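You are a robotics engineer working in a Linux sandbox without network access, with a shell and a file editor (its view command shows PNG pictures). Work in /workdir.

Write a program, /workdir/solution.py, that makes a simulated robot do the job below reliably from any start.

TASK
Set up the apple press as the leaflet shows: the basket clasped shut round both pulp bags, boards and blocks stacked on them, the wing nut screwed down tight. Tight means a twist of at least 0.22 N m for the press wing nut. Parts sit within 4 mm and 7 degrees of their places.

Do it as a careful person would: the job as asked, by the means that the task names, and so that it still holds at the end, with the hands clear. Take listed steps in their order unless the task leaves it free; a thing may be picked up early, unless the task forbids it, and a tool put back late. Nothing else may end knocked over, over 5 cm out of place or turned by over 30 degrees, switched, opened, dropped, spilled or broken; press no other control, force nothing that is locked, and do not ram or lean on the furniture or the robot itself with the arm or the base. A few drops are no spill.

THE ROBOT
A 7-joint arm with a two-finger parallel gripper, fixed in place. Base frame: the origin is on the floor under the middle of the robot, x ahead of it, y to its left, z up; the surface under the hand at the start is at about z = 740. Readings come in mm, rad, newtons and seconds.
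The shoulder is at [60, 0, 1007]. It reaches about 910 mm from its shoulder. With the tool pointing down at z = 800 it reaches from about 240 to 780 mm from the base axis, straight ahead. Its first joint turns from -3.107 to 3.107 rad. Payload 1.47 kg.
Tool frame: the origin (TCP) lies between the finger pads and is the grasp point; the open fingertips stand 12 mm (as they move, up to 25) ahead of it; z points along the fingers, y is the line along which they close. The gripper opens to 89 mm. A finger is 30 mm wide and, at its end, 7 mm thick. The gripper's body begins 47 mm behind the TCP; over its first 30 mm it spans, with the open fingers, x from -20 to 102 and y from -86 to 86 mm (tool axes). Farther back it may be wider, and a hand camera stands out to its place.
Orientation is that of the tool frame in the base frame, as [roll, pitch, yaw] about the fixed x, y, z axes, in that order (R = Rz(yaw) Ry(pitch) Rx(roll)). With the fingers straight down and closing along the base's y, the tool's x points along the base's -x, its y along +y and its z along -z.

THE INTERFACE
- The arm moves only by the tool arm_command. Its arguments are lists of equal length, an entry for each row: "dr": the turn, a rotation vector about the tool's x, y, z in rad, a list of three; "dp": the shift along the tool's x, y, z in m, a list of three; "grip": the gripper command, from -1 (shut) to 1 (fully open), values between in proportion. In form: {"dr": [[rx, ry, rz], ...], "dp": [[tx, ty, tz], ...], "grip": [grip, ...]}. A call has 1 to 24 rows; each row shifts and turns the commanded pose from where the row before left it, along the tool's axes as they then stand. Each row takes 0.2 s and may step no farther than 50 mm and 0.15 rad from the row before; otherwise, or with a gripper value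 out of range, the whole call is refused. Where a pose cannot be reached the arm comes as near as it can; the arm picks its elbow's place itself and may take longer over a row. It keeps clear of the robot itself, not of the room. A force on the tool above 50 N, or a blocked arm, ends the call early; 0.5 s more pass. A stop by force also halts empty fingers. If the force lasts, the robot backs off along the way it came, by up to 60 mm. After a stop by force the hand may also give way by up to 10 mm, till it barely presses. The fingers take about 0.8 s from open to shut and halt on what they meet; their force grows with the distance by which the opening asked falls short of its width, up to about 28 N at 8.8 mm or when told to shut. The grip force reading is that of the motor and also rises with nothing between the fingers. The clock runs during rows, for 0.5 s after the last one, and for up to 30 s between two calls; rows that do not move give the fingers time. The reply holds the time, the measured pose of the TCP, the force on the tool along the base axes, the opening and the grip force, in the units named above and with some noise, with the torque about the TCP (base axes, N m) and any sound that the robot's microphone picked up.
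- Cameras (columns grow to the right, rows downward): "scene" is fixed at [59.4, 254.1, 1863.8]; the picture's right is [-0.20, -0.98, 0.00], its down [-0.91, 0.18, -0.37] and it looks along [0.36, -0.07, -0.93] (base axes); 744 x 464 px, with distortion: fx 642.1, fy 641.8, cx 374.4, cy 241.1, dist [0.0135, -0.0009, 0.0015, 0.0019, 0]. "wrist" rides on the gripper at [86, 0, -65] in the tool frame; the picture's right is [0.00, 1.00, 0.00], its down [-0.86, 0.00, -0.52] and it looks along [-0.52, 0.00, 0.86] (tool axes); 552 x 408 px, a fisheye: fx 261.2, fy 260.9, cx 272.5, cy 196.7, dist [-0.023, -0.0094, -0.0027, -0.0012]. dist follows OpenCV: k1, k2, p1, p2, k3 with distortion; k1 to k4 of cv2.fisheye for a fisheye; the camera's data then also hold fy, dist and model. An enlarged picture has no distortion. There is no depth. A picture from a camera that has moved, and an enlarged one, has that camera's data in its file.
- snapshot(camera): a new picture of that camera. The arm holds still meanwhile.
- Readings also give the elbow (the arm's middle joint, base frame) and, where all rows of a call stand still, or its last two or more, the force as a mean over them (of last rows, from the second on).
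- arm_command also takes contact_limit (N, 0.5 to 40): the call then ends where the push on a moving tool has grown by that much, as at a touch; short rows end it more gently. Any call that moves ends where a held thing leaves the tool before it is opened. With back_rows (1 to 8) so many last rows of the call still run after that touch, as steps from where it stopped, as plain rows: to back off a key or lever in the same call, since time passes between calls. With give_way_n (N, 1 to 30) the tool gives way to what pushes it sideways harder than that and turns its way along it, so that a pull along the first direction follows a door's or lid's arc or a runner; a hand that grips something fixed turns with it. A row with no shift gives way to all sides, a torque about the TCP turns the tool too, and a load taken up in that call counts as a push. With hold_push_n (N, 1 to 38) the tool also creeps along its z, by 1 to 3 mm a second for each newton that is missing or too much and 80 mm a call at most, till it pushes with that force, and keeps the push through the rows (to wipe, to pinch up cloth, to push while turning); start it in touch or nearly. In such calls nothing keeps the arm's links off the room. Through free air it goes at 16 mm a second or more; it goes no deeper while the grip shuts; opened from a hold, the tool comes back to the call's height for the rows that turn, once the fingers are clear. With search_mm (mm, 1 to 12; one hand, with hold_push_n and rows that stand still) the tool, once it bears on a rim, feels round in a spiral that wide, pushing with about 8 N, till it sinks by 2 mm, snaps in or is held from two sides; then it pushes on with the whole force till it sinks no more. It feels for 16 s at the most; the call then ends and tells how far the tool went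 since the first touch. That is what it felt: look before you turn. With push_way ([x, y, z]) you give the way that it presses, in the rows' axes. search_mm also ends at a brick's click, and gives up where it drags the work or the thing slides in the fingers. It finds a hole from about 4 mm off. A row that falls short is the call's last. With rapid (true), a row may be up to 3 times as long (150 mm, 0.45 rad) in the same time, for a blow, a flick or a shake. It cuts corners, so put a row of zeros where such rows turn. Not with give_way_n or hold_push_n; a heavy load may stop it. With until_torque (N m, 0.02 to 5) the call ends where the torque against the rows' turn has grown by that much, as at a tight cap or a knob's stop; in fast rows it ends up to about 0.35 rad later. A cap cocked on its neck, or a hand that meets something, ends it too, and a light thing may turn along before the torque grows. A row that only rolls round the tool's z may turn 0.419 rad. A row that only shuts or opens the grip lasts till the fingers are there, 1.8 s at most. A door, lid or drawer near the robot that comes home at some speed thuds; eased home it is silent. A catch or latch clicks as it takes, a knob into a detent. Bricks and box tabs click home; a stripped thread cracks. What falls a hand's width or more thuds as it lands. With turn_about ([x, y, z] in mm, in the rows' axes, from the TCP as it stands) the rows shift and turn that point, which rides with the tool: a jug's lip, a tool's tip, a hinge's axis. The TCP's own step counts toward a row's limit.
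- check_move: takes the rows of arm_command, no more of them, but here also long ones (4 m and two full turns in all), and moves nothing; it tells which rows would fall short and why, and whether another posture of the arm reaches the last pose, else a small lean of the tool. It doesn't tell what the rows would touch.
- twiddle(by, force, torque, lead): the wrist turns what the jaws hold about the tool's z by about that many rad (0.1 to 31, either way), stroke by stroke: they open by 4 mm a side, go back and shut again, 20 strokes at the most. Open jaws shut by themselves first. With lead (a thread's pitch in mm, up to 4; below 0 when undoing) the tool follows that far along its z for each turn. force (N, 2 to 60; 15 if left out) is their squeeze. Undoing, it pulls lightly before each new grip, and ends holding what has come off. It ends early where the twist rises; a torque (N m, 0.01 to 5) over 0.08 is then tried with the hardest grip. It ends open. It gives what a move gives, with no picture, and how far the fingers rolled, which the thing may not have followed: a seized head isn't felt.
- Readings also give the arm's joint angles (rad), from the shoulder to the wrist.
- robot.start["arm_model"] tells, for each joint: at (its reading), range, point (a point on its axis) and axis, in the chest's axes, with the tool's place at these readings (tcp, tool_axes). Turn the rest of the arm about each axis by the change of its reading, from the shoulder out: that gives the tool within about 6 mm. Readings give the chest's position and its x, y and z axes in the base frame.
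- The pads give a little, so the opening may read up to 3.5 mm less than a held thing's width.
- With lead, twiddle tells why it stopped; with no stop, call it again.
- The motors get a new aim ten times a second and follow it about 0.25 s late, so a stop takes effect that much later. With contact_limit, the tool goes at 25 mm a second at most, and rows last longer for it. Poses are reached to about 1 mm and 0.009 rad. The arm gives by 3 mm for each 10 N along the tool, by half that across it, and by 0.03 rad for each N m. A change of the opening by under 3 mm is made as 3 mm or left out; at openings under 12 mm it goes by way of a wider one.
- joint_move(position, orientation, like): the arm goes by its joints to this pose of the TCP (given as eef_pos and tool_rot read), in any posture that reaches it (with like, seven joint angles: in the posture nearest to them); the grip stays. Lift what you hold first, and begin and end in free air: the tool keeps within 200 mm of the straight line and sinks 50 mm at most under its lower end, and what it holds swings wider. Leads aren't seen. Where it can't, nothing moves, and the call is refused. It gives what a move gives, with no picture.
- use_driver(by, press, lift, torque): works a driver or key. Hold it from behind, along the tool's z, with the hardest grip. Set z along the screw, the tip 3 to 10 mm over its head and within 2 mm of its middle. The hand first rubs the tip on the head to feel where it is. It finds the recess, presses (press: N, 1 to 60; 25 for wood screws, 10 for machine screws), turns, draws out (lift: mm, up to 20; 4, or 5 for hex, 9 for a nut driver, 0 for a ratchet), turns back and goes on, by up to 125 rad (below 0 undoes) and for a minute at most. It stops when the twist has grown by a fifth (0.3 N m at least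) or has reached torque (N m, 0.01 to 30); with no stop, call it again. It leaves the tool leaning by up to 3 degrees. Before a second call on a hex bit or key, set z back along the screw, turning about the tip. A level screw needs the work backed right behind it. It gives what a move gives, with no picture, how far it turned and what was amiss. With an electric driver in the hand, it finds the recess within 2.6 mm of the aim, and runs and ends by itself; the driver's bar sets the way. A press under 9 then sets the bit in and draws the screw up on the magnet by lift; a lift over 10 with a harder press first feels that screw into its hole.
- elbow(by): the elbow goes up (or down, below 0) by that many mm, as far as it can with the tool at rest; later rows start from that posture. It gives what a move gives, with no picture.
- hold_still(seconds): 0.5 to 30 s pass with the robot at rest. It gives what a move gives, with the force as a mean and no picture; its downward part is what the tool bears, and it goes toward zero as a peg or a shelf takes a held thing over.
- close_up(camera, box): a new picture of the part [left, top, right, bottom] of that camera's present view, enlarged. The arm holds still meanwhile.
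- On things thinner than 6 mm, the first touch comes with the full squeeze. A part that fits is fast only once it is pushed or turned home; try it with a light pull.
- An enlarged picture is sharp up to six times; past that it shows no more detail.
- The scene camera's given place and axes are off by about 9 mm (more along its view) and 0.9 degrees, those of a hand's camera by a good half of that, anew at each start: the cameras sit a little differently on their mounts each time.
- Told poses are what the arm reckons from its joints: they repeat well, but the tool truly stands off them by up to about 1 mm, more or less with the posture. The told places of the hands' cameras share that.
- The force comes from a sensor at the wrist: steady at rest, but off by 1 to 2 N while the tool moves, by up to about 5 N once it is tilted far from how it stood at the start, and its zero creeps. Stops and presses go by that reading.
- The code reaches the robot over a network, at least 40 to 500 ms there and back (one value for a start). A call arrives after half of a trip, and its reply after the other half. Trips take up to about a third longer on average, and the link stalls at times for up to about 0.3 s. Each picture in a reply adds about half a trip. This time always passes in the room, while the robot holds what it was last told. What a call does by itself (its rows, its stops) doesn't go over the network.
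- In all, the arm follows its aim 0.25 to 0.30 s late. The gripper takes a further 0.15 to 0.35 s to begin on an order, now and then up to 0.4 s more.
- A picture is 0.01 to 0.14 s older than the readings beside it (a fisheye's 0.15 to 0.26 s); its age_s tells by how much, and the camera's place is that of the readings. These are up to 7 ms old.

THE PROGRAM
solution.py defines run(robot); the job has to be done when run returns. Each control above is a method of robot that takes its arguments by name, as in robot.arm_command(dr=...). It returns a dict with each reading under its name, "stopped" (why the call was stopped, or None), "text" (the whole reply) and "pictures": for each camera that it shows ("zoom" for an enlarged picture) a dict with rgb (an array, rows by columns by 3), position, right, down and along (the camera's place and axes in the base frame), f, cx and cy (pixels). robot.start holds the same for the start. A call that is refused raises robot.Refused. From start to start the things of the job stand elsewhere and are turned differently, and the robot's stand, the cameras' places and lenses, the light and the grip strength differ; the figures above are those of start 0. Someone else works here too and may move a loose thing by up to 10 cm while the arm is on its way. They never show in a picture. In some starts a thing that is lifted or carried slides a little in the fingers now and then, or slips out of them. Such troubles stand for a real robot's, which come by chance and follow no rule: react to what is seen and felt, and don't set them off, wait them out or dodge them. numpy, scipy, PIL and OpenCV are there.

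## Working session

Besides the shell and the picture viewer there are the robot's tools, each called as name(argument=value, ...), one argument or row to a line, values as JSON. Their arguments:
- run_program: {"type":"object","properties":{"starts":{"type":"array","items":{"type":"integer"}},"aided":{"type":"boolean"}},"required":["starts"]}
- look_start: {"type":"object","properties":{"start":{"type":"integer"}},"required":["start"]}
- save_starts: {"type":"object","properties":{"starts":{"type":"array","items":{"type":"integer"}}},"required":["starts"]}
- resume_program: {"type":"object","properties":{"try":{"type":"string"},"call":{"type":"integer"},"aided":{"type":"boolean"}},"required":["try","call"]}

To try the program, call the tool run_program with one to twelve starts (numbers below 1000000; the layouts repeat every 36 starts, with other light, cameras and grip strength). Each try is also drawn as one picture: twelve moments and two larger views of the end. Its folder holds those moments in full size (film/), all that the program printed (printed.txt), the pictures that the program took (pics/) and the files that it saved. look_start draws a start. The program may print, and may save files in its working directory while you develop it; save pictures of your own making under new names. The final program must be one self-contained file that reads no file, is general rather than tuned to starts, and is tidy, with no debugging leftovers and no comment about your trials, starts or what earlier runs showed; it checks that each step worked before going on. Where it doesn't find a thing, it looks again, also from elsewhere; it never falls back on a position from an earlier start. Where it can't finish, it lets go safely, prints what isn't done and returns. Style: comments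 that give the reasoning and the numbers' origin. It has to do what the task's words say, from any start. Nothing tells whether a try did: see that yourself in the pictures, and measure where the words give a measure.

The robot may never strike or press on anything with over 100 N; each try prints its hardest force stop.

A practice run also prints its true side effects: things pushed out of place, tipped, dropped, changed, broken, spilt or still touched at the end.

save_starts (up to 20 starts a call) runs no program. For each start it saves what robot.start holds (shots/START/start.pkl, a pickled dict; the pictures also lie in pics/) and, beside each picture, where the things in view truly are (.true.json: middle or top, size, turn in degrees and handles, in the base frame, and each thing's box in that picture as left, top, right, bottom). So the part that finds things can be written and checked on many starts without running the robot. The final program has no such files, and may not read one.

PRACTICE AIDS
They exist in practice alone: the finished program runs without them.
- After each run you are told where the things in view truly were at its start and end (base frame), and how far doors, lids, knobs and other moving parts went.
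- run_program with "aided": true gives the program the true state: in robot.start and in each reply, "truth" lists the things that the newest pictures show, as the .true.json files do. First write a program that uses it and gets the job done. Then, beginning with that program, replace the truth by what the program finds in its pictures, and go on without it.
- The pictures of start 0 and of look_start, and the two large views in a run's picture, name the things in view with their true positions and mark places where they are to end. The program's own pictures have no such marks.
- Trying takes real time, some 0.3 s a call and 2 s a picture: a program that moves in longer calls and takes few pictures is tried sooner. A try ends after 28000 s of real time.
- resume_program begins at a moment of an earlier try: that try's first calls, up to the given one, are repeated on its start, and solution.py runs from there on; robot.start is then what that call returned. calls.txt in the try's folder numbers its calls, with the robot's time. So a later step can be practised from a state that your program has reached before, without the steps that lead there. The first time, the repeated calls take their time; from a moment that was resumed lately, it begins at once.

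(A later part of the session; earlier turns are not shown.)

```bash
cd /workdir; cat src/g_plan.py src/d_arm.py
```

```text
from f_find import *  # build: drop


# ---------------------------------------------------------------- grasps and ways

# T is the tool's pose in the part's frame; skew is how the part turns to the jaws as they close.
Grasp = collections.namedtuple("Grasp", "cost T width opening skew", defaults=[np.eye(4)])
Plan = collections.namedtuple("Plan", "cost grasp goal drop")

LET_GO = 6.0  # mm by which the jaws open to let go
LIFT = 30.0  # mm straight up after a grasp: a clasp stands 20 deep in its holder


def grasp(cost, tip, yaw, tilt, width, play):
    """A grasp in the part's frame, from where the middle of the fingertips is once they have closed."""
    R = pointing(yaw, tilt)
    return Grasp(cost, pose(tip - fingertip(width) * R[:, 2], R), width, min(width + 2 * play, FULL_GAP))


def corner_grasp(cost, corner, yaw, tilt, width, play):
    """A slanting grasp from where the middle of the pads' leading corner is, which is rounded by 4 mm."""
    return grasp(cost, corner + pointing(yaw, tilt) @ (-11 * np.sign(tilt), 0, 4), yaw, tilt, width, play)


def pad_below(x, z, tilt, top):
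    """The x of a 1 mm grid of pad points that lie under top, for a fingertip at x, z tilted toward +x."""
    across, up = np.meshgrid(np.arange(-14.5, 15), np.arange(1.5, 38))
    low = z + across * np.sin(tilt) + up * np.cos(tilt) < top
    return (x + across * np.cos(tilt) - up * np.sin(tilt))[low]


@functools.cache
def grasps(kind):
    """The ways to hold a part. They tilt only within the fingers' plane, and cost more the less pad bears."""
    top, found = HEIGHT[kind], []
    tilts = rad([0, 8, -8, 15, -15, 22, -22, 30, -30, 38, -38, 45, -45, 52, -52, 60, -60])
    for side, tilt in itertools.product((1, -1), tilts):
        yaw, lowest, toward = (1 - side) * np.pi / 2, 15 * abs(np.sin(tilt)), side * np.sign(tilt)
        if kind == "basket":
            for off in rad([0, 21, -21, 42, -42]):
                tip = (-58 * np.sin(off), 58 * np.cos(off), top - 20)
                found.append(grasp(2 * off ** 2, tip, yaw + off, tilt, 10, 8))
        elif kind in ("bag", "board"):
            # The inner finger has to pass beside the spindle, so the grip is off the middle.
            r, depths, enough = (52, (14, 19), 380) if kind == "bag" else (53.2, (6, 8, 10), 210)
            for x, depth in itertools.product((-34, -29, -25, -21, 0, 21, 25, 29, 34), depths):
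                touch = pad_below(x, top - depth, side * tilt, top)
                near = np.abs(touch).min()
                width = np.sqrt(r ** 2 - near ** 2) - 8
                weak = (near / 14) ** 2 + 6 * max(0, 1 - (np.abs(touch) < 48).sum() / enough)
                found.append(grasp(weak, (x, 8 + width / 2, top - depth), yaw, tilt, width, 7))
        elif kind == "block":
            for x, height in itertools.product((-30, -26, 0, 26, 30), (8, 11, 13)):
                found.append(grasp((x / 40) ** 2 + height / 12, (x, 0, max(height, lowest + 2)), yaw, tilt, 24, 7))
        elif kind == "clasp":
            # By its edges, so that the camera sees both prongs. A corner grasp also takes it where it lies.
            if abs(tilt) < rad(25):
                found.append(grasp(0, (0, 0, top - 10), yaw, tilt, 20, 7))
            else:
                found.append(corner_grasp(3, (-2.5 * toward, 0, 38), yaw, tilt, 20, 7))
        elif kind == "plate" and abs(tilt) < rad(35) and side > 0:
            found += [grasp(4 * tilt ** 2, (0, 0, 6.5 + lowest), rad(a), tilt, 27.6, 7) for a in range(0, 360, 30)]
        elif kind == "nut" and abs(tilt) < rad(35):
            found.append(grasp(4 * tilt ** 2, (0, 0, max(7, lowest + 2)), yaw, tilt, 31, 7))
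    return found


@functools.cache
def fetching_grasps(kind):
    """More ways to hold a part, good enough to fetch it from the end of the arm's reach or to roll it upright."""
    found = list(grasps(kind))
    middling = [g for g in found if kind in ("bag", "board", "block") and abs(apply(g.T, fingertip(g.width) * UP)[0]) < 1]
    for g, yaw, roll in itertools.product(middling, rad([0, 15, -15, 30, -30]), rad([0, 8, -8])):
        skew = nudged(np.eye(4), apply(g.T, fingertip(g.width) * UP), np.zeros(3), (roll, 0, yaw))
        opening = min(g.opening + 60 * abs(yaw) + 30 * abs(roll), FULL_GAP)
        if (yaw or roll) and clearance(hand(round(opening)), skew @ g.T, [(SHAPE[kind], np.eye(4))], 4) > 3.5:
            found.append(Grasp(g.cost + 6 * yaw ** 2 + 60 * roll ** 2, g.T, g.width, opening, skew))
    if kind == "block":
        # By its ends and aslant, so that a quarter turn in the fingers' plane rolls it over.
        for yaw, tilt in itertools.product(rad([90, -90]), rad([35, -35, 45, -45, 55, -55, 125, -125, 135, -135, 145, -145])):
            found.append(grasp(4, SHAPE[kind].middle - 3 * pointing(yaw, tilt)[:, 2], yaw, tilt, 84, 7))
    return found


def presses(x):
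    """Ways to set the lower corner of the shut fingertips on a bag's top, at x and well clear of the spindle."""
    return [grasp(0, (x, 32, HEIGHT["bag"] + 4) + pointing(yaw, tilt) @ (11 * np.sign(tilt), 0, 4), yaw, tilt, 0, 0)
            for yaw in rad(np.arange(0, 360, 30)) for tilt in rad([24, -24, 32, -32, 40, -40, 48])]


def drop_for(g, goal, fixed, most):
    """How far above its goal a part has to be let go for the opening hand to keep 2 mm clear, or None."""
    def clear(drop):
        T = shifted(goal @ g.T, drop * UP)
        return all(clearance(hand(round(gap)), T, fixed, 2) >= 2 for gap in (g.width, g.width + LET_GO))

    if clear(0):
        return 0.0
    if not clear(most):
        return None
    low, high = 0.0, most
    while high - low > 1:
        low, high = (low, (low + high) / 2) if clear((low + high) / 2) else ((low + high) / 2, high)
    return high


class Planner:
    """Finds grasps and ways among obstacles, given as (shape, pose) pairs, that the arm can follow."""

    def __init__(self, reach, table, obstacles):
        self.reach, self.table, self.obstacles = reach, table, obstacles
        # A map of heights in 5 mm cells, with everything grown sideways by two cells.
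        top = np.full((520, 520), table, np.float32)
        for shape, T in obstacles:
            points = apply(T, shape.skin)
            np.maximum.at(top, self._cells(points), points[:, 2])
        self.top = cv2.dilate(top, cv2.getStructuringElement(cv2.MORPH_ELLIPSE, (5, 5)))

    @staticmethod
    def _cells(points):
        cells = (points[..., :2] / 5 + 260).astype(int).clip(0, 519)
        return cells[..., 0], cells[..., 1]

    def headroom(self, T, body):
        """How far the points of body, in the frame T, are above whatever lies under them."""
        points = apply(T, body)
        return (points[:, 2] - self.top[self._cells(points)]).min()

    def _rise(self, T, body, margin, height):
        """How far T has to rise for body to be margin over all obstacles and height over the table."""
        return max(margin - self.headroom(T, body), self.table + height - apply(T, body)[:, 2].min())

    def _room(self, T, body):
        """The true gap between the points of body and the obstacles, up to 8 mm."""
        return min((shape.distance(apply(inv(U) @ T, body), 8) for shape, U in self.obstacles), default=8)

    def _reaches(self, way):
        return all(self.reach.slack(T) > 8 for T in way) and all(self.reach.joints(T, 0.02) is not None for T in way)

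    def within_reach(self, T, lift=lambda T: 0):
        """T, raised by lift(T) and drawn in toward the shoulder as far as the arm needs; or None."""
        bearing = self.reach.bearing(T[:3, 3])
        for inward in range(0, 300, 10):
            U = shifted(T, -inward * np.array([np.cos(bearing), np.sin(bearing), 0]))
            U = shifted(U, lift(U) * UP)
            if self.reach.slack(U) > 12 and self.reach.joints(U, 0.05) is not None:
                return U
        return None

    def perch(self, T, gap, height):
        """A pose in reach near T with the hand at least that high over the table and clear of all; or None."""
        body = hand(round(gap)).skin
        return self.within_reach(T, lambda U: max(0, self._rise(U, body, 25, height)))

    def _strain(self, T, gap, leeway):
        """A cost for holding the tool at T, or None if that or the pose leeway from it is out of reach."""
        if T[2, 2] > -0.47 or abs(T[2, 1]) > 0.45 or apply(T, hand(round(gap)).corners)[:, 2].min() < self.table - 1:
            return None
        joints = self.reach.joints(T)
        if joints is None or self.reach.joints(shifted(T, leeway)) is None:
            return None
        # A hand that leans back from its camera sees the work from above, which is better. It also
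        # costs to stretch the arm, to straighten the wrist and to turn it near its end.
        tilt = heading(T)[1]
        return (tilt ** 2 * (1 if tilt > 0 else 3) + max(0, 40 - self.reach.slack(T)) / 15
                + max(0, 0.3 - abs(joints[5])) * 6 + max(0, abs(joints[6]) - 2.4) * 2)

    def plan(self, thing, choice, goals, leeway, fixed, most_drop):
        """The best Plan to take a thing by a grasp of the choice and lower it to one of the goals, or None.

        It must also be able to hover leeway off the goal, among the fixed obstacles there.
        """
        best, options = None, []
        for g in choice:
            take = thing.T @ g.skew @ g.T
            strain = self._strain(take, g.width, LIFT * UP)
            if strain is not None:
                options.append((g.cost + strain, g, take))
        for cost, g, take in sorted(options, key=lambda option: option[0]):
            if best and cost >= best.cost:
                break
            room = min(clearance(hand(round(gap)), shifted(take, up * UP), self.obstacles, 12)
                       for gap, up in ((g.width, 0), (g.opening, 0), (g.opening, 20), (g.opening, 45)))
            for goal in goals if room > 2.5 else ():
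                strain = self._strain(goal @ g.T, g.width, leeway)
                if strain is None or best and cost + 12 / room + strain >= best.cost + 1:
                    continue
                drop = drop_for(g, goal, fixed, most_drop)
                if drop is not None:
                    total = cost + 12 / room - 1 + strain + 0.08 * drop
                    if best is None or total < best.cost:
                        best = Plan(total, g, goal, drop)
        return best

    def route(self, start, end, body, margin, height):
        """Poses about 20 mm apart from start to end, as low and short as can be, or None.

        The points of body keep margin over all obstacles and height over the table, except on leaving
        and arriving. Low ways keep a fall short if a part slips out.
        """
        for first in itertools.islice(self._exits(start, body, margin, height), 3):
            for last in itertools.islice(self._exits(end, body, margin, height), 3):
                way = self._arch(first, last, body, margin, height)
                if way:
                    return [first, *way, last, end]
        return None

    def _exits(self, T, body, margin, height):
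        """High enough poses that a free, straight line joins to T: right above it or, where a stand
        overhangs or the arm is at full stretch, more and more aslant."""
        room = self._room(T, body) - 0.5
        for aside in [(0, 0), *(spot for r in (40, 80, 130, 190, 260) for spot in arc(r, n=12)[1:])]:
            U = shifted(T, (*aside, 0))
            U = shifted(U, max(0, self._rise(U, body, margin, height)) * UP)
            line = [between(T, U, share) for share in np.linspace(1, 0, int(norm(U - T) / 8) + 1, endpoint=False)]
            if self._reaches(line[::4]) and all(self._room(V, body) >= min(room, 7 if any(aside) else 1) for V in line):
                yield U

    def _arch(self, start, end, body, margin, height):
        """The best of some ways with one bend between two poses that are high enough, or None."""
        joints = [self.reach.joints(T, 0.02) for T in (start, end)]
        # The wrist cannot turn round and round, so its angles at both ends tell which way to turn.
        change = joints[1] - joints[0]
        spin = change[0] - change[6] + wrap(heading(end)[0] - heading(start)[0] - change[0] + change[6])
        unspun = flat(0, 0, 0, -spin) @ end
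        first, last = start[:2, 3], end[:2, 3]
        bends = [(first + last) / 2]
        if norm(last - first) > 100:
            bends += [*arc(90, n=6, at=first)[1:], *arc(130, n=10, at=last)[1:], *arc(220, n=10, at=last)[1:]]
        ways = []
        for bend in bends:
            legs = norm(bend - first), norm(last - bend)
            count = int(max(sum(legs) / 20, abs(spin) / 0.12, norm(turn_of(inv(start) @ unspun)) / 0.12)) + 1
            way = []
            for share in np.linspace(0, 1, count + 1):
                T = flat(0, 0, 0, share * spin) @ between(start, unspun, share)
                T[:2, 3] = [np.interp(share * sum(legs), np.cumsum([0, *legs]), xs) for xs in zip(first, bend, last)]
                way.append(shifted(T, self._rise(T, body, margin, height) * UP))
            # Rising a step early and sinking a step late clears what lies between two poses.
            heights = np.array([T[2, 3] for T in way])
            heights = np.pad(heights, 1, "edge")[np.arange(count + 1)[:, None] + (0, 1, 2)].max(1)
            heights[[0, -1]] = np.maximum(heights[[0, -1]], (start[2, 3], end[2, 3]))
            for T, z in zip(way, heights):
                T[2, 3] = z
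            length = sum(legs) + np.abs(np.diff([start[2, 3], *heights, end[2, 3]])).sum() / 2
            ways.append((length * (heights.mean() - min(start[2, 3], end[2, 3]) + 120), way))
        return next((way for _, way in sorted(ways, key=lambda entry: entry[0]) if self._reaches(way)), None)
from b_parts import *  # build: drop
from c_vision import *  # build: drop


# ---------------------------------------------------------------- the arm

FULL_GAP = 88.8


def pointing(yaw, tilt=0.0):
    """A tool orientation with the camera's side toward yaw and the fingers tilted that way from straight down."""
    return (pose(turn=(0, 0, yaw)) @ pose(turn=(np.pi, 0, 0)) @ pose(turn=(0, tilt, 0)))[:3, :3]


def heading(T):
    """The yaw and tilt of a tool pose."""
    yaw = np.arctan2(T[0, 1], -T[1, 1])
    return yaw, np.arctan2(T[:2, 2] @ (np.cos(yaw), np.sin(yaw)), -T[2, 2])


class Reach:
    """Inverse kinematics from the robot's own description of its joints."""

    def __init__(self, start):
        model = start["arm_model"]
        chest = pose(start["chest position"], np.array(start["chest axes"]).T)
        self.at, self.range = np.array(model["at"]), np.array(model["range"])
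        self.point, self.axis = apply(chest, model["point"]), np.array(model["axis"]) @ chest[:3, :3].T
        self.axis /= norm(self.axis, axis=1)[:, None]
        self.tool = chest @ pose(model["tcp"], Rotation.from_matrix(np.array(model["tool_axes"]).T).as_matrix())
        self.shoulder = self.point[0]

    def bearing(self, place):
        return np.arctan2(place[1] - self.shoulder[1], place[0] - self.shoulder[0])

    def _forward(self, joints):
        T, axes, points = np.eye(4), [], []
        turns = Rotation.from_rotvec(self.axis * (joints - self.at)[:, None]).as_matrix()
        for point, axis, turn in zip(self.point, self.axis, turns):
            axes.append(T[:3, :3] @ axis)
            points.append(apply(T, point))
            T = T @ pose(point - turn @ point, turn)
        T = T @ self.tool
        # Places are scaled by 300 mm, the arm's link length, to weigh as much as turns.
        return T, np.r_[np.cross(axes, T[:3, 3] - np.array(points)).T / 300, np.array(axes).T]

    def slack(self, T):
        """How much of the arm's length is left: the wrist lies 247 mm behind the TCP and 76 mm aside,
        and upper arm and forearm stretch to 649 mm."""
        way = T[:3, 3] - 247 * T[:3, 2] - self.shoulder
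        ahead = way @ T[:3, 2]
        return 649 - np.hypot(ahead, norm(way - ahead * T[:3, 2]) - 76)

    def joints(self, T, margin=0.12):
        """The elbow-up posture that reaches T with every joint that far inside its range, or None."""
        if self.slack(T) < 8:
            return None
        bearing = self.bearing(T[:3, 3] - 247 * T[:3, 2])
        joints = np.array([bearing, 0.2, 0, 1.7, 0, 1.4, wrap(bearing - heading(T)[0])])
        for _ in range(40):
            now, slopes = self._forward(joints)
            miss = np.r_[(T[:3, 3] - now[:3, 3]) / 300, turn_of(T @ inv(now))]
            if norm(miss) < 0.002:
                inside = (joints > self.range[:, 0] + margin) & (joints < self.range[:, 1] - margin)
                return joints if inside.all() else None
            # Leaving the upper arm's roll at 0 keeps the elbow straight above the line to the wrist.
            slopes[:, 2] = 0
            step = slopes.T @ np.linalg.solve(slopes @ slopes.T + 1e-3 * np.eye(6), miss)
            joints += step * min(1, 0.5 / np.abs(step).max())
        return None


class Arm:
    """Moves the tool to poses in the base frame and keeps the latest readings.

    Rows count from the commanded pose, while the joints land on steps of about 1 mm and 0.009 rad.
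    So the commanded pose is kept as aim; counting from the measured one would add two such errors.
    """

    def __init__(self, robot):
        self.robot, self.reach = robot, Reach(robot.start)
        self.grip = 1.0
        self._read(robot.start)
        self.aim = self.T

    def _read(self, reply):
        self.T = pose(reply["eef_pos"], Rotation.from_euler("xyz", reply["tool_rot"]).as_matrix())
        self.gap, self.joints = reply["finger_gap"], np.array(reply["joint angles"])
        self.force, self.torque = np.array(reply.get("mean force", reply["ft_force"])), np.array(reply["ft_torque"])
        self.stopped = reply["stopped"]
        LOG("   ", reply["time"], self.T[:3, 3], "F", self.force, "T", self.torque * 100, "gap", self.gap, "q3,7", self.joints[[2, 6]], (self.stopped or "")[:80], {k: v for k, v in reply.items() if k not in KNOWN and not k.startswith("stopped")} or "")  # build: drop
        return self.stopped

    def _arrived(self, aim):
        """Keeps aim as the commanded pose, unless the tool was stopped or has been led elsewhere."""
        off = inv(aim) @ self.T
        astray = norm(off[:3, 3]) > 2 or norm(turn_of(off)) > 0.02
        self.aim = self.T if self.stopped or astray else aim

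    def rows(self, moves, **options):
        """Runs rows, each a pose relative to the one before; returns why they were stopped, or None."""
        for k in range(0, len(moves), 24):
            some = moves[k:k + 24]
            self._read(self.robot.arm_command(dr=[turn_of(move).tolist() for move in some],
                                              dp=[(move[:3, 3] / 1000).tolist() for move in some],
                                              grip=[self.grip] * len(some), **options))
            self._arrived(functools.reduce(np.matmul, some, self.aim))
            if self.stopped:
                break
        return self.stopped

    def go(self, *goals, step=30.0, turn=0.12, rest=1, **options):
        """Goes straight through the poses, at most step mm and turn rad a row, then rests for some rows."""
        path = [self.aim]
        for goal in goals:
            here = path[-1]
            count = int(max(norm(goal[:3, 3] - here[:3, 3]) / step, norm(turn_of(inv(here) @ goal)) / turn)) + 1
            path += [between(here, goal, (k + 1) / count) for k in range(count)]
        return self.rows([inv(a) @ b for a, b in zip(path, path[1:])] + [np.eye(4)] * rest, **options)

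    def move(self, by, **options):
        return self.go(shifted(self.aim, by), **options)

    def rest(self, seconds=0.5):
        self._read(self.robot.hold_still(seconds=seconds))

    def jaws(self, gap):
        """Opens to gap mm; 0 grips with full force. Returns the opening reached."""
        self.grip = float(np.clip(2 * gap / FULL_GAP - 1, -1, 1))
        self.rows([np.eye(4)] * 3)
        return self.gap

    def swing(self, T):
        """Goes by the joints to T in the elbow-up posture; returns whether it could."""
        joints = self.reach.joints(T, 0.02)
        if joints is None:
            return False
        angles = Rotation.from_matrix(T[:3, :3]).as_euler("xyz")
        try:
            self._read(self.robot.joint_move(position=T[:3, 3].tolist(), orientation=angles.tolist(), like=joints.tolist()))
        except self.robot.Refused as refusal:  # build: plain
            LOG("refused", refusal)  # build: drop
            return False
        self._arrived(T)
        return not self.stopped
```

```bash
cd /workdir; cat src/h_scout.py src/e_eyes.py
```

```text
from g_plan import *  # build: drop


# ---------------------------------------------------------------- knowing where things are

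COUNTS = dict(basket=2, bag=2, holder=1, clasp=2, board=2, nut=1, plate=1, block=4)
ALOFT = 280.0  # a height over the table that clears the spindle (215 mm) and the stands (264 mm)


def rolled(kind, T, turn):
    """The pose of a part that has rolled over from T, by a turn in its own frame, and rests as low as before."""
    shape = SHAPE[kind]
    U = T @ nudged(np.eye(4), shape.middle, np.zeros(3), turn)
    return shifted(U, (apply(T, shape.corners)[:, 2].min() - apply(U, shape.corners)[:, 2].min()) * UP)


class Unfinished(Exception):
    """The job cannot go on."""


class Lost(Exception):
    """A thing is not where it was thought to be."""

    def __init__(self, thing):
        self.thing = thing


class Scout:
    """Keeps track of the stands, the loose parts, and the press with the parts that already sit in it."""

    def __init__(self, robot):
        self.arm = Arm(robot)
        self.eyes, self.reach = Eyes(robot, self.arm), self.arm.reach
        self.table, self.home, self.ground = TABLE, None, None
        self.stands, self.loose, self.press = [], [], []
        # How each kind of part may rest on the table; a clasp cannot stand without its holder.
        self.rests = {kind: [np.eye(4)] for kind in COUNTS} | dict(clasp=[rolled("clasp", np.eye(4), (0, np.pi / 2, 0))])

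    @property
    def pan(self):
        return self.press[0]

    def others(self, but=None):
        return [other for other in self.stands + self.loose + self.press if other is not but]

    def planner(self, but=None):
        return Planner(self.reach, self.table, [other.bulk for other in self.others(but)])

    def solids(self, but=None):
        """All things as (shape, pose) pairs, with the pan as the hollow thing that it is."""
        return [(other.shape, other.T) if other is self.pan else other.bulk for other in self.others(but)]

    def travel(self, T, height=ALOFT):
        """Brings the empty hand to T, at least that high over the table on the way."""
        way = self.planner().route(self.arm.aim, T, hand(round(self.arm.gap)).skin, 25, height)
        if way is None or self.arm.go(*way, step=45, turn=0.14, rest=2):
            raise Unfinished("the hand found no free way")

    def outlook(self, bearing, r, tilt):
        """A pose 360 mm over the table, well above the stands, with the camera on the far side."""
        return pose((*self.reach.shoulder[:2] + r * np.array([np.cos(bearing), np.sin(bearing)]), TABLE + 360),
                    pointing(bearing, tilt))

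    def sweep(self, bearings):
        """Fisheye views by turns of the near and the far part of the table."""
        views = []
        for bearing, (r, tilt) in zip(rad(bearings), itertools.cycle([(350, 0.55), (510, 0.8)])):
            self.travel(self.outlook(bearing, r, tilt))
            views.append(self.eyes.look())
        return views

    def circle(self, place, sides):
        """Brings the camera to face a place from each of the sides that is in reach, pausing at each."""
        planner = self.planner()
        for side in sides:
            poses = [self.eyes.facing(place, self.reach.bearing(place) + side, tilt, 360) for tilt in (0, 0.15, 0.3, 0.45)]
            T = planner.perch(next((T for T in poses if self.reach.slack(T) > 20), poses[-1]), self.arm.gap, ALOFT)
            if T is not None:
                self.travel(T)
                yield

    def lookout(self, thing, yaw, tilt):
        """A pose 300 mm from a loose part, with that heading unless a stand or the press would hide it from there."""
        planner, options = self.planner(), []
        for turned, tilted in itertools.product((yaw, self.reach.bearing(thing.middle)), (tilt, 0.3, 0.55, 0.8)):
            T = planner.perch(self.eyes.facing(thing.middle, turned, tilted, 300), self.arm.gap, 235)
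            if T is not None:
                hidden = sum(other.hides((T @ self.eyes.mount)[:3, 3], thing) for other in self.stands + self.press)
                options.append((round(hidden, 1), T))
        if not options:
            raise Unfinished(f"no view of the {thing.kind} is in reach")
        return min(options, key=lambda option: option[0])[1]

    def chart(self, views):
        """A Chart of the views; the first one also finds the table's outline."""
        if self.ground is None:
            spots = np.array([view.T[:2, 3] for view in views])
            chart = Chart(views, self.table, spots.min(0) - 430, spots.max(0) + 430)
            self.ground = chart.low, chart.high, chart.table_top()
        low, high, top = self.ground
        chart = Chart(views, self.table, low, high)
        chart.region = top.copy()
        return chart

    def move_press(self, T):
        change = T @ inv(self.pan.T)
        for part in self.press:
            part.T = change @ part.T

    def feel_spindle(self):
        """Corrects the pan's height by a light touch on the spindle's top; returns whether it was there."""
        above = apply(self.pan.T, (SPINDLE_TOP + fingertip(0) + 15) * UP)
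        self.arm.jaws(0)
        self.travel(pose(above, pointing(self.reach.bearing(above))), SPINDLE_TOP + 10)
        touched = self.arm.move(-25 * UP, step=1.5, contact_limit=3)
        if touched:
            self.move_press(shifted(self.pan.T, (self.arm.T[2, 3] - above[2] + 15) * UP))
        self.arm.move(60 * UP)
        self.arm.jaws(FULL_GAP)
        return touched

    def measure_pan(self):
        """Views the pan from four sides, which the first time also calibrates the camera; returns whether it matched."""
        shape = self.pan.shape
        views = [self.eyes.zoom(apply(self.pan.T, shape.corners))
                 for _ in self.circle(apply(self.pan.T, 70 * UP), (-2.3, -0.8, 0.8, 2.3))]
        if self.home is None:
            T, fit = self.eyes.calibrate_on_pan(views, self.pan.T, fine=False)
            self.move_press(T)
            if len(views) < 3 or fit.support < 0.35 or not self.feel_spindle():
                return False
            T = self.eyes.calibrate_on_pan(views, self.pan.T, fine=False)[0]
            T, fit = self.eyes.calibrate_on_pan(views, turn_of_keys(views, T), fine=True)
        else:
            inside = [part.bulk for part in self.press[1:]]
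            T = settle(views, shape, self.pan.T, inside, twist=0.1)[0]
            T, fit = settle(views, shape, T if inside else turn_of_keys(views, T), inside, slide=1, twist=1)
        self.move_press(T)
        # If it has been moved between two of the views, only some of them match.
        return all(settle([view], shape, T, [part.bulk for part in self.press[1:]], 1, 0.1)[1].support > 0.3 for view in views)

    def learn_pan(self, views):
        """Finds and measures the pan, and sweeps the table anew where that fails; returns the last wide views."""
        for _ in range(3):
            pans = pick_out(self.chart(views), [("pan", 1, [np.eye(4)])], self.stands)
            if pans:
                self.press = self.press or pans
                self.move_press(shifted(self.pan.T, (pans[0].T - self.pan.T)[:3, 3] * (1, 1, 0)))
                if self.measure_pan():
                    self.home, self.table = self.pan.T, self.pan.T[2, 3]
                    return [self.eyes.frame(view) for view in views]
            views = self.sweep(np.linspace(86, -34, 8))
        raise Unfinished("the pan was not found")

    def gather(self, views):
        """Adds the missing parts that the views show."""
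        chart = self.chart(views)
        chart.leave_out(self.pan, self.stands)
        known = collections.Counter(thing.kind for thing in self.others())
        known["clasp"] += 2 * (not known["holder"])
        wanted = [(kind, count - known[kind], self.rests[kind]) for kind, count in COUNTS.items() if count > known[kind]]
        found = pick_out(chart, wanted, self.others())
        self.loose += found
        for holder in (thing for thing in found if thing.kind == "holder"):
            self.loose += [Thing("clasp", holder.T @ flat(x, 0, 4), holder) for x in (-25, 25)]

    def survey(self):
        self.eyes.calibrate_on_fingers()
        # The arm starts with its elbow aside and its camera toward itself; all plans assume the elbow up.
        if not any(self.arm.swing(self.outlook(bearing, r, 0.3)) for r in (470, 540, 400) for bearing in (0, 0.4, -0.4)):
            raise Unfinished("the arm could not raise its elbow")
        views = self.learn_pan(self.sweep(np.linspace(-42, 94, 9)))
        self.stands = find_stands(self.chart(views), views[1::2])
        self.gather(views)

    def forget(self, thing):
        self.loose = [other for other in self.loose if thing not in (other, other.holder)]

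    def search(self, place):
        """Looks round a place from three sides, and brings what is known of the things there up to date."""
        self.arm.jaws(FULL_GAP)
        views = [self.eyes.look() for _ in self.circle(place, (-1.2, 0, 1.2))]
        if self.pan_gone(views):
            views = self.learn_pan(views)
        for thing in [thing for thing in self.loose if not thing.holder and norm(thing.middle - place) < 170]:
            if rate(thing, views, self.others(thing), slide=2, twist=2) < 0.8:
                self.forget(thing)
        self.gather(views)

    def sight(self, thing, view, slide):
        """Measures a loose part, or the holder that it stands in."""
        seen = thing.holder or thing
        before, screens = seen.T, [other.bulk for other in self.others(seen)]
        starts = [before] + [rolled("block", before, (np.pi / 2, 0, 0))] * (len(self.rests[seen.kind]) > 1)
        seen.T, fit = max((settle([view], seen.shape, T, screens, slide, slide, widely=True) for T in starts),
                          key=lambda entry: entry[1].support)
        LOG("sight", seen.kind, seen.middle, seen.middle - apply(before, seen.shape.middle), f"{contrast(seen, [view], self.others(seen)):.2f} {fit.support:.2f}"); TRUE(self, seen, view)  # build: drop
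        for rider in self.loose:
            if rider.holder is seen:
                rider.T = seen.T @ inv(before) @ rider.T
        # Colours shift in the hand's own shade, so well matching edges are proof enough.
        unseen = fit.support < 0.45 and contrast(seen, [view], self.others(seen)) + 0.7 * fit.support < 0.85
        if unseen or lean_of(inv(before) @ seen.T) > 1:
            raise Lost(seen)

    def free_spots(self, thing):
        """Places on the table in easy reach, the roomy ones near a thing first."""
        low, _, top = self.ground
        inland = cv2.distanceTransform(np.pad(top, 1).astype(np.uint8), cv2.DIST_L2, 5)[1:-1, 1:-1] * CELL > 70
        spots = np.argwhere(inland[::10, ::10]) * 10 * CELL + low
        spots = spots[np.abs(norm(spots - self.reach.shoulder[:2], axis=1) - 480) < 140]
        taken = np.concatenate([apply(other.T, other.bulk[0].skin)[:, :2] for other in self.others(thing)])
        room = KDTree(taken).query(spots)[0] - norm((thing.shape.corners - thing.shape.middle)[:, :2], axis=1).max()
        order = np.argsort(norm(spots - thing.middle[:2], axis=1) - 6 * np.minimum(room, 60))
        return spots[order[room[order] > 15]]

    def fit_press(self, views, screens, kinds):
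        """Fits the pan and the parts in it as one body; returns the pan's pose and the Fit.

        Its height and turn were measured from four sides and only a little is left to them, while the
        arm's own error shifts it by a millimetre or so from one posture to the next.
        """
        start = shifted(self.home, (self.pan.T - self.home)[:3, 3] * (1, 1, 0))

        def moved(x):
            return shifted(start, x[:3]) @ flat(0, 0, 0, x[3])

        terms = [term(view, part.shape, lambda x, U=inv(self.pan.T) @ part.T: moved(x) @ U,
                      screens + [(other.shape, other.T) for other in self.press if other is not part])
                 for view in views for part in self.press if part.kind in kinds]
        fit = Fit(terms, [1.5, 1.5, 0.5, 0.002], 5)
        LOG("  press", moved(fit.x)[:3, 3], fit.x * (1, 1, 1, 57), f"{fit.support:.2f} n{fit.count:.0f}")  # build: drop
        return moved(fit.x), fit

    def pan_gone(self, views):
        """Whether the views show enough of the pan's place to tell that it is not there."""
        fit = self.fit_press(views, [other.bulk for other in self.loose + self.stands], ["pan"])[1]
        return fit.count > 150 and fit.support < 0.25

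    def find_press(self, views, thing, kinds):
        """Moves the press to where pictures show it, which also show a part that is being put in."""
        T, fit = self.fit_press(views, [(thing.shape, thing.T)], kinds)
        if fit.support < 0.2:
            raise Lost(self.pan)
        self.move_press(T)
from d_arm import *  # build: drop


# ---------------------------------------------------------------- the hand camera

WOOD, IRON, BLACK, STEEL, BARE = range(5)
TABLE = 740.0


def ramp(value, none, full):
    return np.clip((value - none) / (full - none), 0, 1)


def table_colour(view, like=None):
    """The usual tones of the table round the spot under a camera: of all that shows there, or all like that."""
    around = np.mgrid[-240:241:10, -240:241:10].reshape(2, -1).T + view.T[:2, 3]
    pixels = view.pixels(apply(inv(view.T), level(around[norm(around, axis=1) > 330], TABLE)))
    column, row = pixels[view.holds(pixels)].astype(int).T
    tones = view.tones[row, column]
    if like is not None:
        tones = tones[norm(tones[:, 1:] - like[1:], axis=1) < 0.15]
    return np.median(tones, axis=0) if len(tones) > 100 else like


def materials(view):
    """Per pixel, how far it looks like each material, judged against the bare table's tones."""
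    light, red, blue = np.moveaxis(view.tones - view.bare, 2, 0)
    # In these units bags are 0.4 warmer than the table and wood 0.5 to 1; red paint is 0.8 redder or
    # more and the boards 0.5; the plate is 0.8 darker and, unlike a shadow, 0.35 cooler.
    warm, iron = red - blue, ramp(red, 0.55, 0.8)
    cool = ramp(warm, -0.08, -0.22)
    return np.dstack([ramp(warm, 0.12, 0.3) * (1 - iron), iron, ramp(light, -0.3, -0.55) * cool,
                      np.maximum(cool, ramp(light, 0.2, 0.35) * (warm < 0.15)) * (light > -0.4),
                      ramp(np.abs(warm + 0.04), 0.3, 0.2)]).astype(np.float32)


def term(view, shape, place, screens=()):
    """A Fit term from poses in the base frame: place(x) for the shape, (shape, pose) pairs for the screens."""
    back = inv(view.T)
    return view, shape, lambda x: back @ place(x), [(other, back @ U) for other, U in screens]


def settle(views, shape, T, others=(), slide=4.0, twist=5.0, widely=False):
    """Fits a thing that rests on a level support, within about slide mm and twist degrees: (pose, Fit)."""
    pivot = apply(T, shape.middle)

    def moved(x):
        return nudged(T, pivot, (x[0], x[1], 0), (0, 0, rad(x[2])))

    task = ([term(view, shape, moved, others) for view in views], [slide, slide, twist],
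            2.5 * max(slide, rad(twist) * shape.radius / 2))
    fit = fit_widely(*task, 3) if widely else Fit(*task)
    return moved(fit.x), fit


class Eyes:
    """Takes pictures with the hand camera and learns how it truly sits on its mount."""

    def __init__(self, robot, arm):
        self.robot, self.arm = robot, arm
        self.mount = inv(arm.T) @ View(robot.start["pictures"]["wrist"]).told
        self.nudge, self.bare, self.fingers = np.eye(4), None, []
        self.first = self._view(robot.start["pictures"]["wrist"])
        self.bare = table_colour(self.first)

    def _view(self, picture):
        view = View(picture)
        # The told places of camera and TCP differ by about 1 mm, and it is the TCP's that moves go by.
        view.tool, view.gap = pose(self.arm.T[:3, 3], (view.told @ inv(self.mount))[:3, :3]), self.arm.gap
        view.told = view.tool @ self.mount
        view.number = KEEP({**picture, 'arm': self.arm.T}, view.gap)  # build: drop
        return self.frame(view)

    def frame(self, view):
        """Gives a view its true camera pose as far as known, a mask of what the hand covers, and its materials."""
        fingers, palm = jaws(view.gap)
        view.T = view.told @ self.nudge
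        view.covered = cv2.dilate(view.silhouette(fingers + palm, inv(self.mount @ self.nudge)), np.ones((7, 7)))
        view.bare = self.bare if view.fisheye is None else table_colour(view, self.bare)
        view.materials = materials(view)
        return view

    def look(self):
        return self._view(self.robot.snapshot(camera="wrist")["pictures"]["wrist"])

    def zoom(self, points):
        """An enlarged picture of points in the base frame, with a border of 12 fisheye pixels."""
        size = np.array(self.first.rgb.shape[1::-1])
        pixels = self.first.pixels(apply(inv(self.arm.T @ self.mount @ self.nudge), points)).clip(0, size)
        # Nothing shows below the palm's edge.
        palm = self.first.pixels(apply(inv(self.mount @ self.nudge), [(25, 0, -47)]))[0, 1]
        pixels[:, 1] = np.minimum(pixels[:, 1], palm)
        # Enlarging is sharp up to six times, that is down to a box of 92 pixels.
        half = np.clip(np.ptp(pixels, axis=0).max() / 2 + 12, 46, 180)
        middle = ((pixels.min(0) + pixels.max(0)) / 2).clip(half, size - half)
        return self._view(self.robot.close_up(camera="wrist", box=np.r_[middle - half, middle + half].astype(int).tolist())
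                          ["pictures"]["zoom"])

    def facing(self, target, yaw, tilt, distance):
        """The tool pose that has the target in the middle of the picture, that far from the camera."""
        R = pointing(yaw, tilt)
        return pose(target - R @ apply(self.mount, (0, 0, distance)), R)

    def _finger_terms(self, nudge):
        return [(view, shape, lambda x: inv(self.mount @ nudge(x)), ()) for view, shape in self.fingers]

    def calibrate_on_fingers(self):
        """Finds the camera's place on the hand from the fingers at three openings."""
        for gap in (16, 44, FULL_GAP):
            fingers, palm = jaws(self.arm.jaws(gap))
            view = self.zoom(apply(self.arm.T, np.concatenate(fingers)))
            view.covered[:] = 0
            self.fingers.append((view, Shape([(layer, DARK) for layer in fingers], fillers=palm, step=1.5)))
        # The mount is off by about 5 mm and half a degree; along the view it may be several times that.
        starts = [pose((0, 0, z)) for z in (-21, -14, -7, 0, 7, 14, 21)]
        fits = [Fit(self._finger_terms(lambda x: start @ pose(x[:3], x[3:])), [4, 4, 4, 0.006, 0.006, 0.006], 12)
                for start in starts]
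        start, fit = max(zip(starts, fits), key=lambda entry: entry[1].support)
        self.nudge = start @ pose(fit.x[:3], fit.x[3:])
        LOG("fingers", self.nudge[:3, 3], turn_of(self.nudge) * 200, f"{fit.support:.2f}")  # build: drop

    def calibrate_on_pan(self, views, T, fine):
        """Finds the camera's turn from views of the pan, whose height is known; returns its pose and the Fit.

        The focal length may be off by up to 1 %, which acts like a stretch along the line of sight.
        Turning and stretching about the fingertips leaves what they have shown untouched.
        """
        nudge, pivot = self.nudge, apply(inv(self.mount @ self.nudge), 20 * UP)

        def turned(x):
            return nudge @ pose(pivot + x[:3], x[3:6]) @ np.diag([1, 1, 1 + x[6], 1]) @ pose(-pivot)

        def moved(x):
            return shifted(T, (*x[7:9], 0)) @ flat(0, 0, 0, x[9])

        terms = [(view, SHAPE["pan"], lambda x, view=view: inv(view.told @ turned(x)) @ moved(x), ()) for view in views]
        if fine:
            fit = Fit(terms + self._finger_terms(turned), [0.2, 0.2, 0.5, 0.003, 0.003, 0.003, 0.003, 1, 1, 0.012], 3)
        else:
            # The fingers tell least about the camera's nod, so the search starts from three of those.
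            fit = max((Fit(terms, [0.01, 0.01, 0.01, 0.008, 0.008, 0.004, 0.005, 5, 5, 0.001], 15, nod * np.eye(10)[3])
                       for nod in (-0.015, 0, 0.015)), key=lambda fit: fit.support)
        self.nudge = turned(fit.x)
        for view in views:
            self.frame(view)
        LOG("pan", self.nudge[:3, 3], turn_of(self.nudge) * 200, f"f {norm(self.nudge[:3, 2]) * 100 - 100:.2f}", moved(fit.x)[:3, 3], f"{np.degrees(yaw_of(moved(fit.x))):.1f} {fit.support:.2f}")  # build: drop
        return moved(fit.x), fit
```

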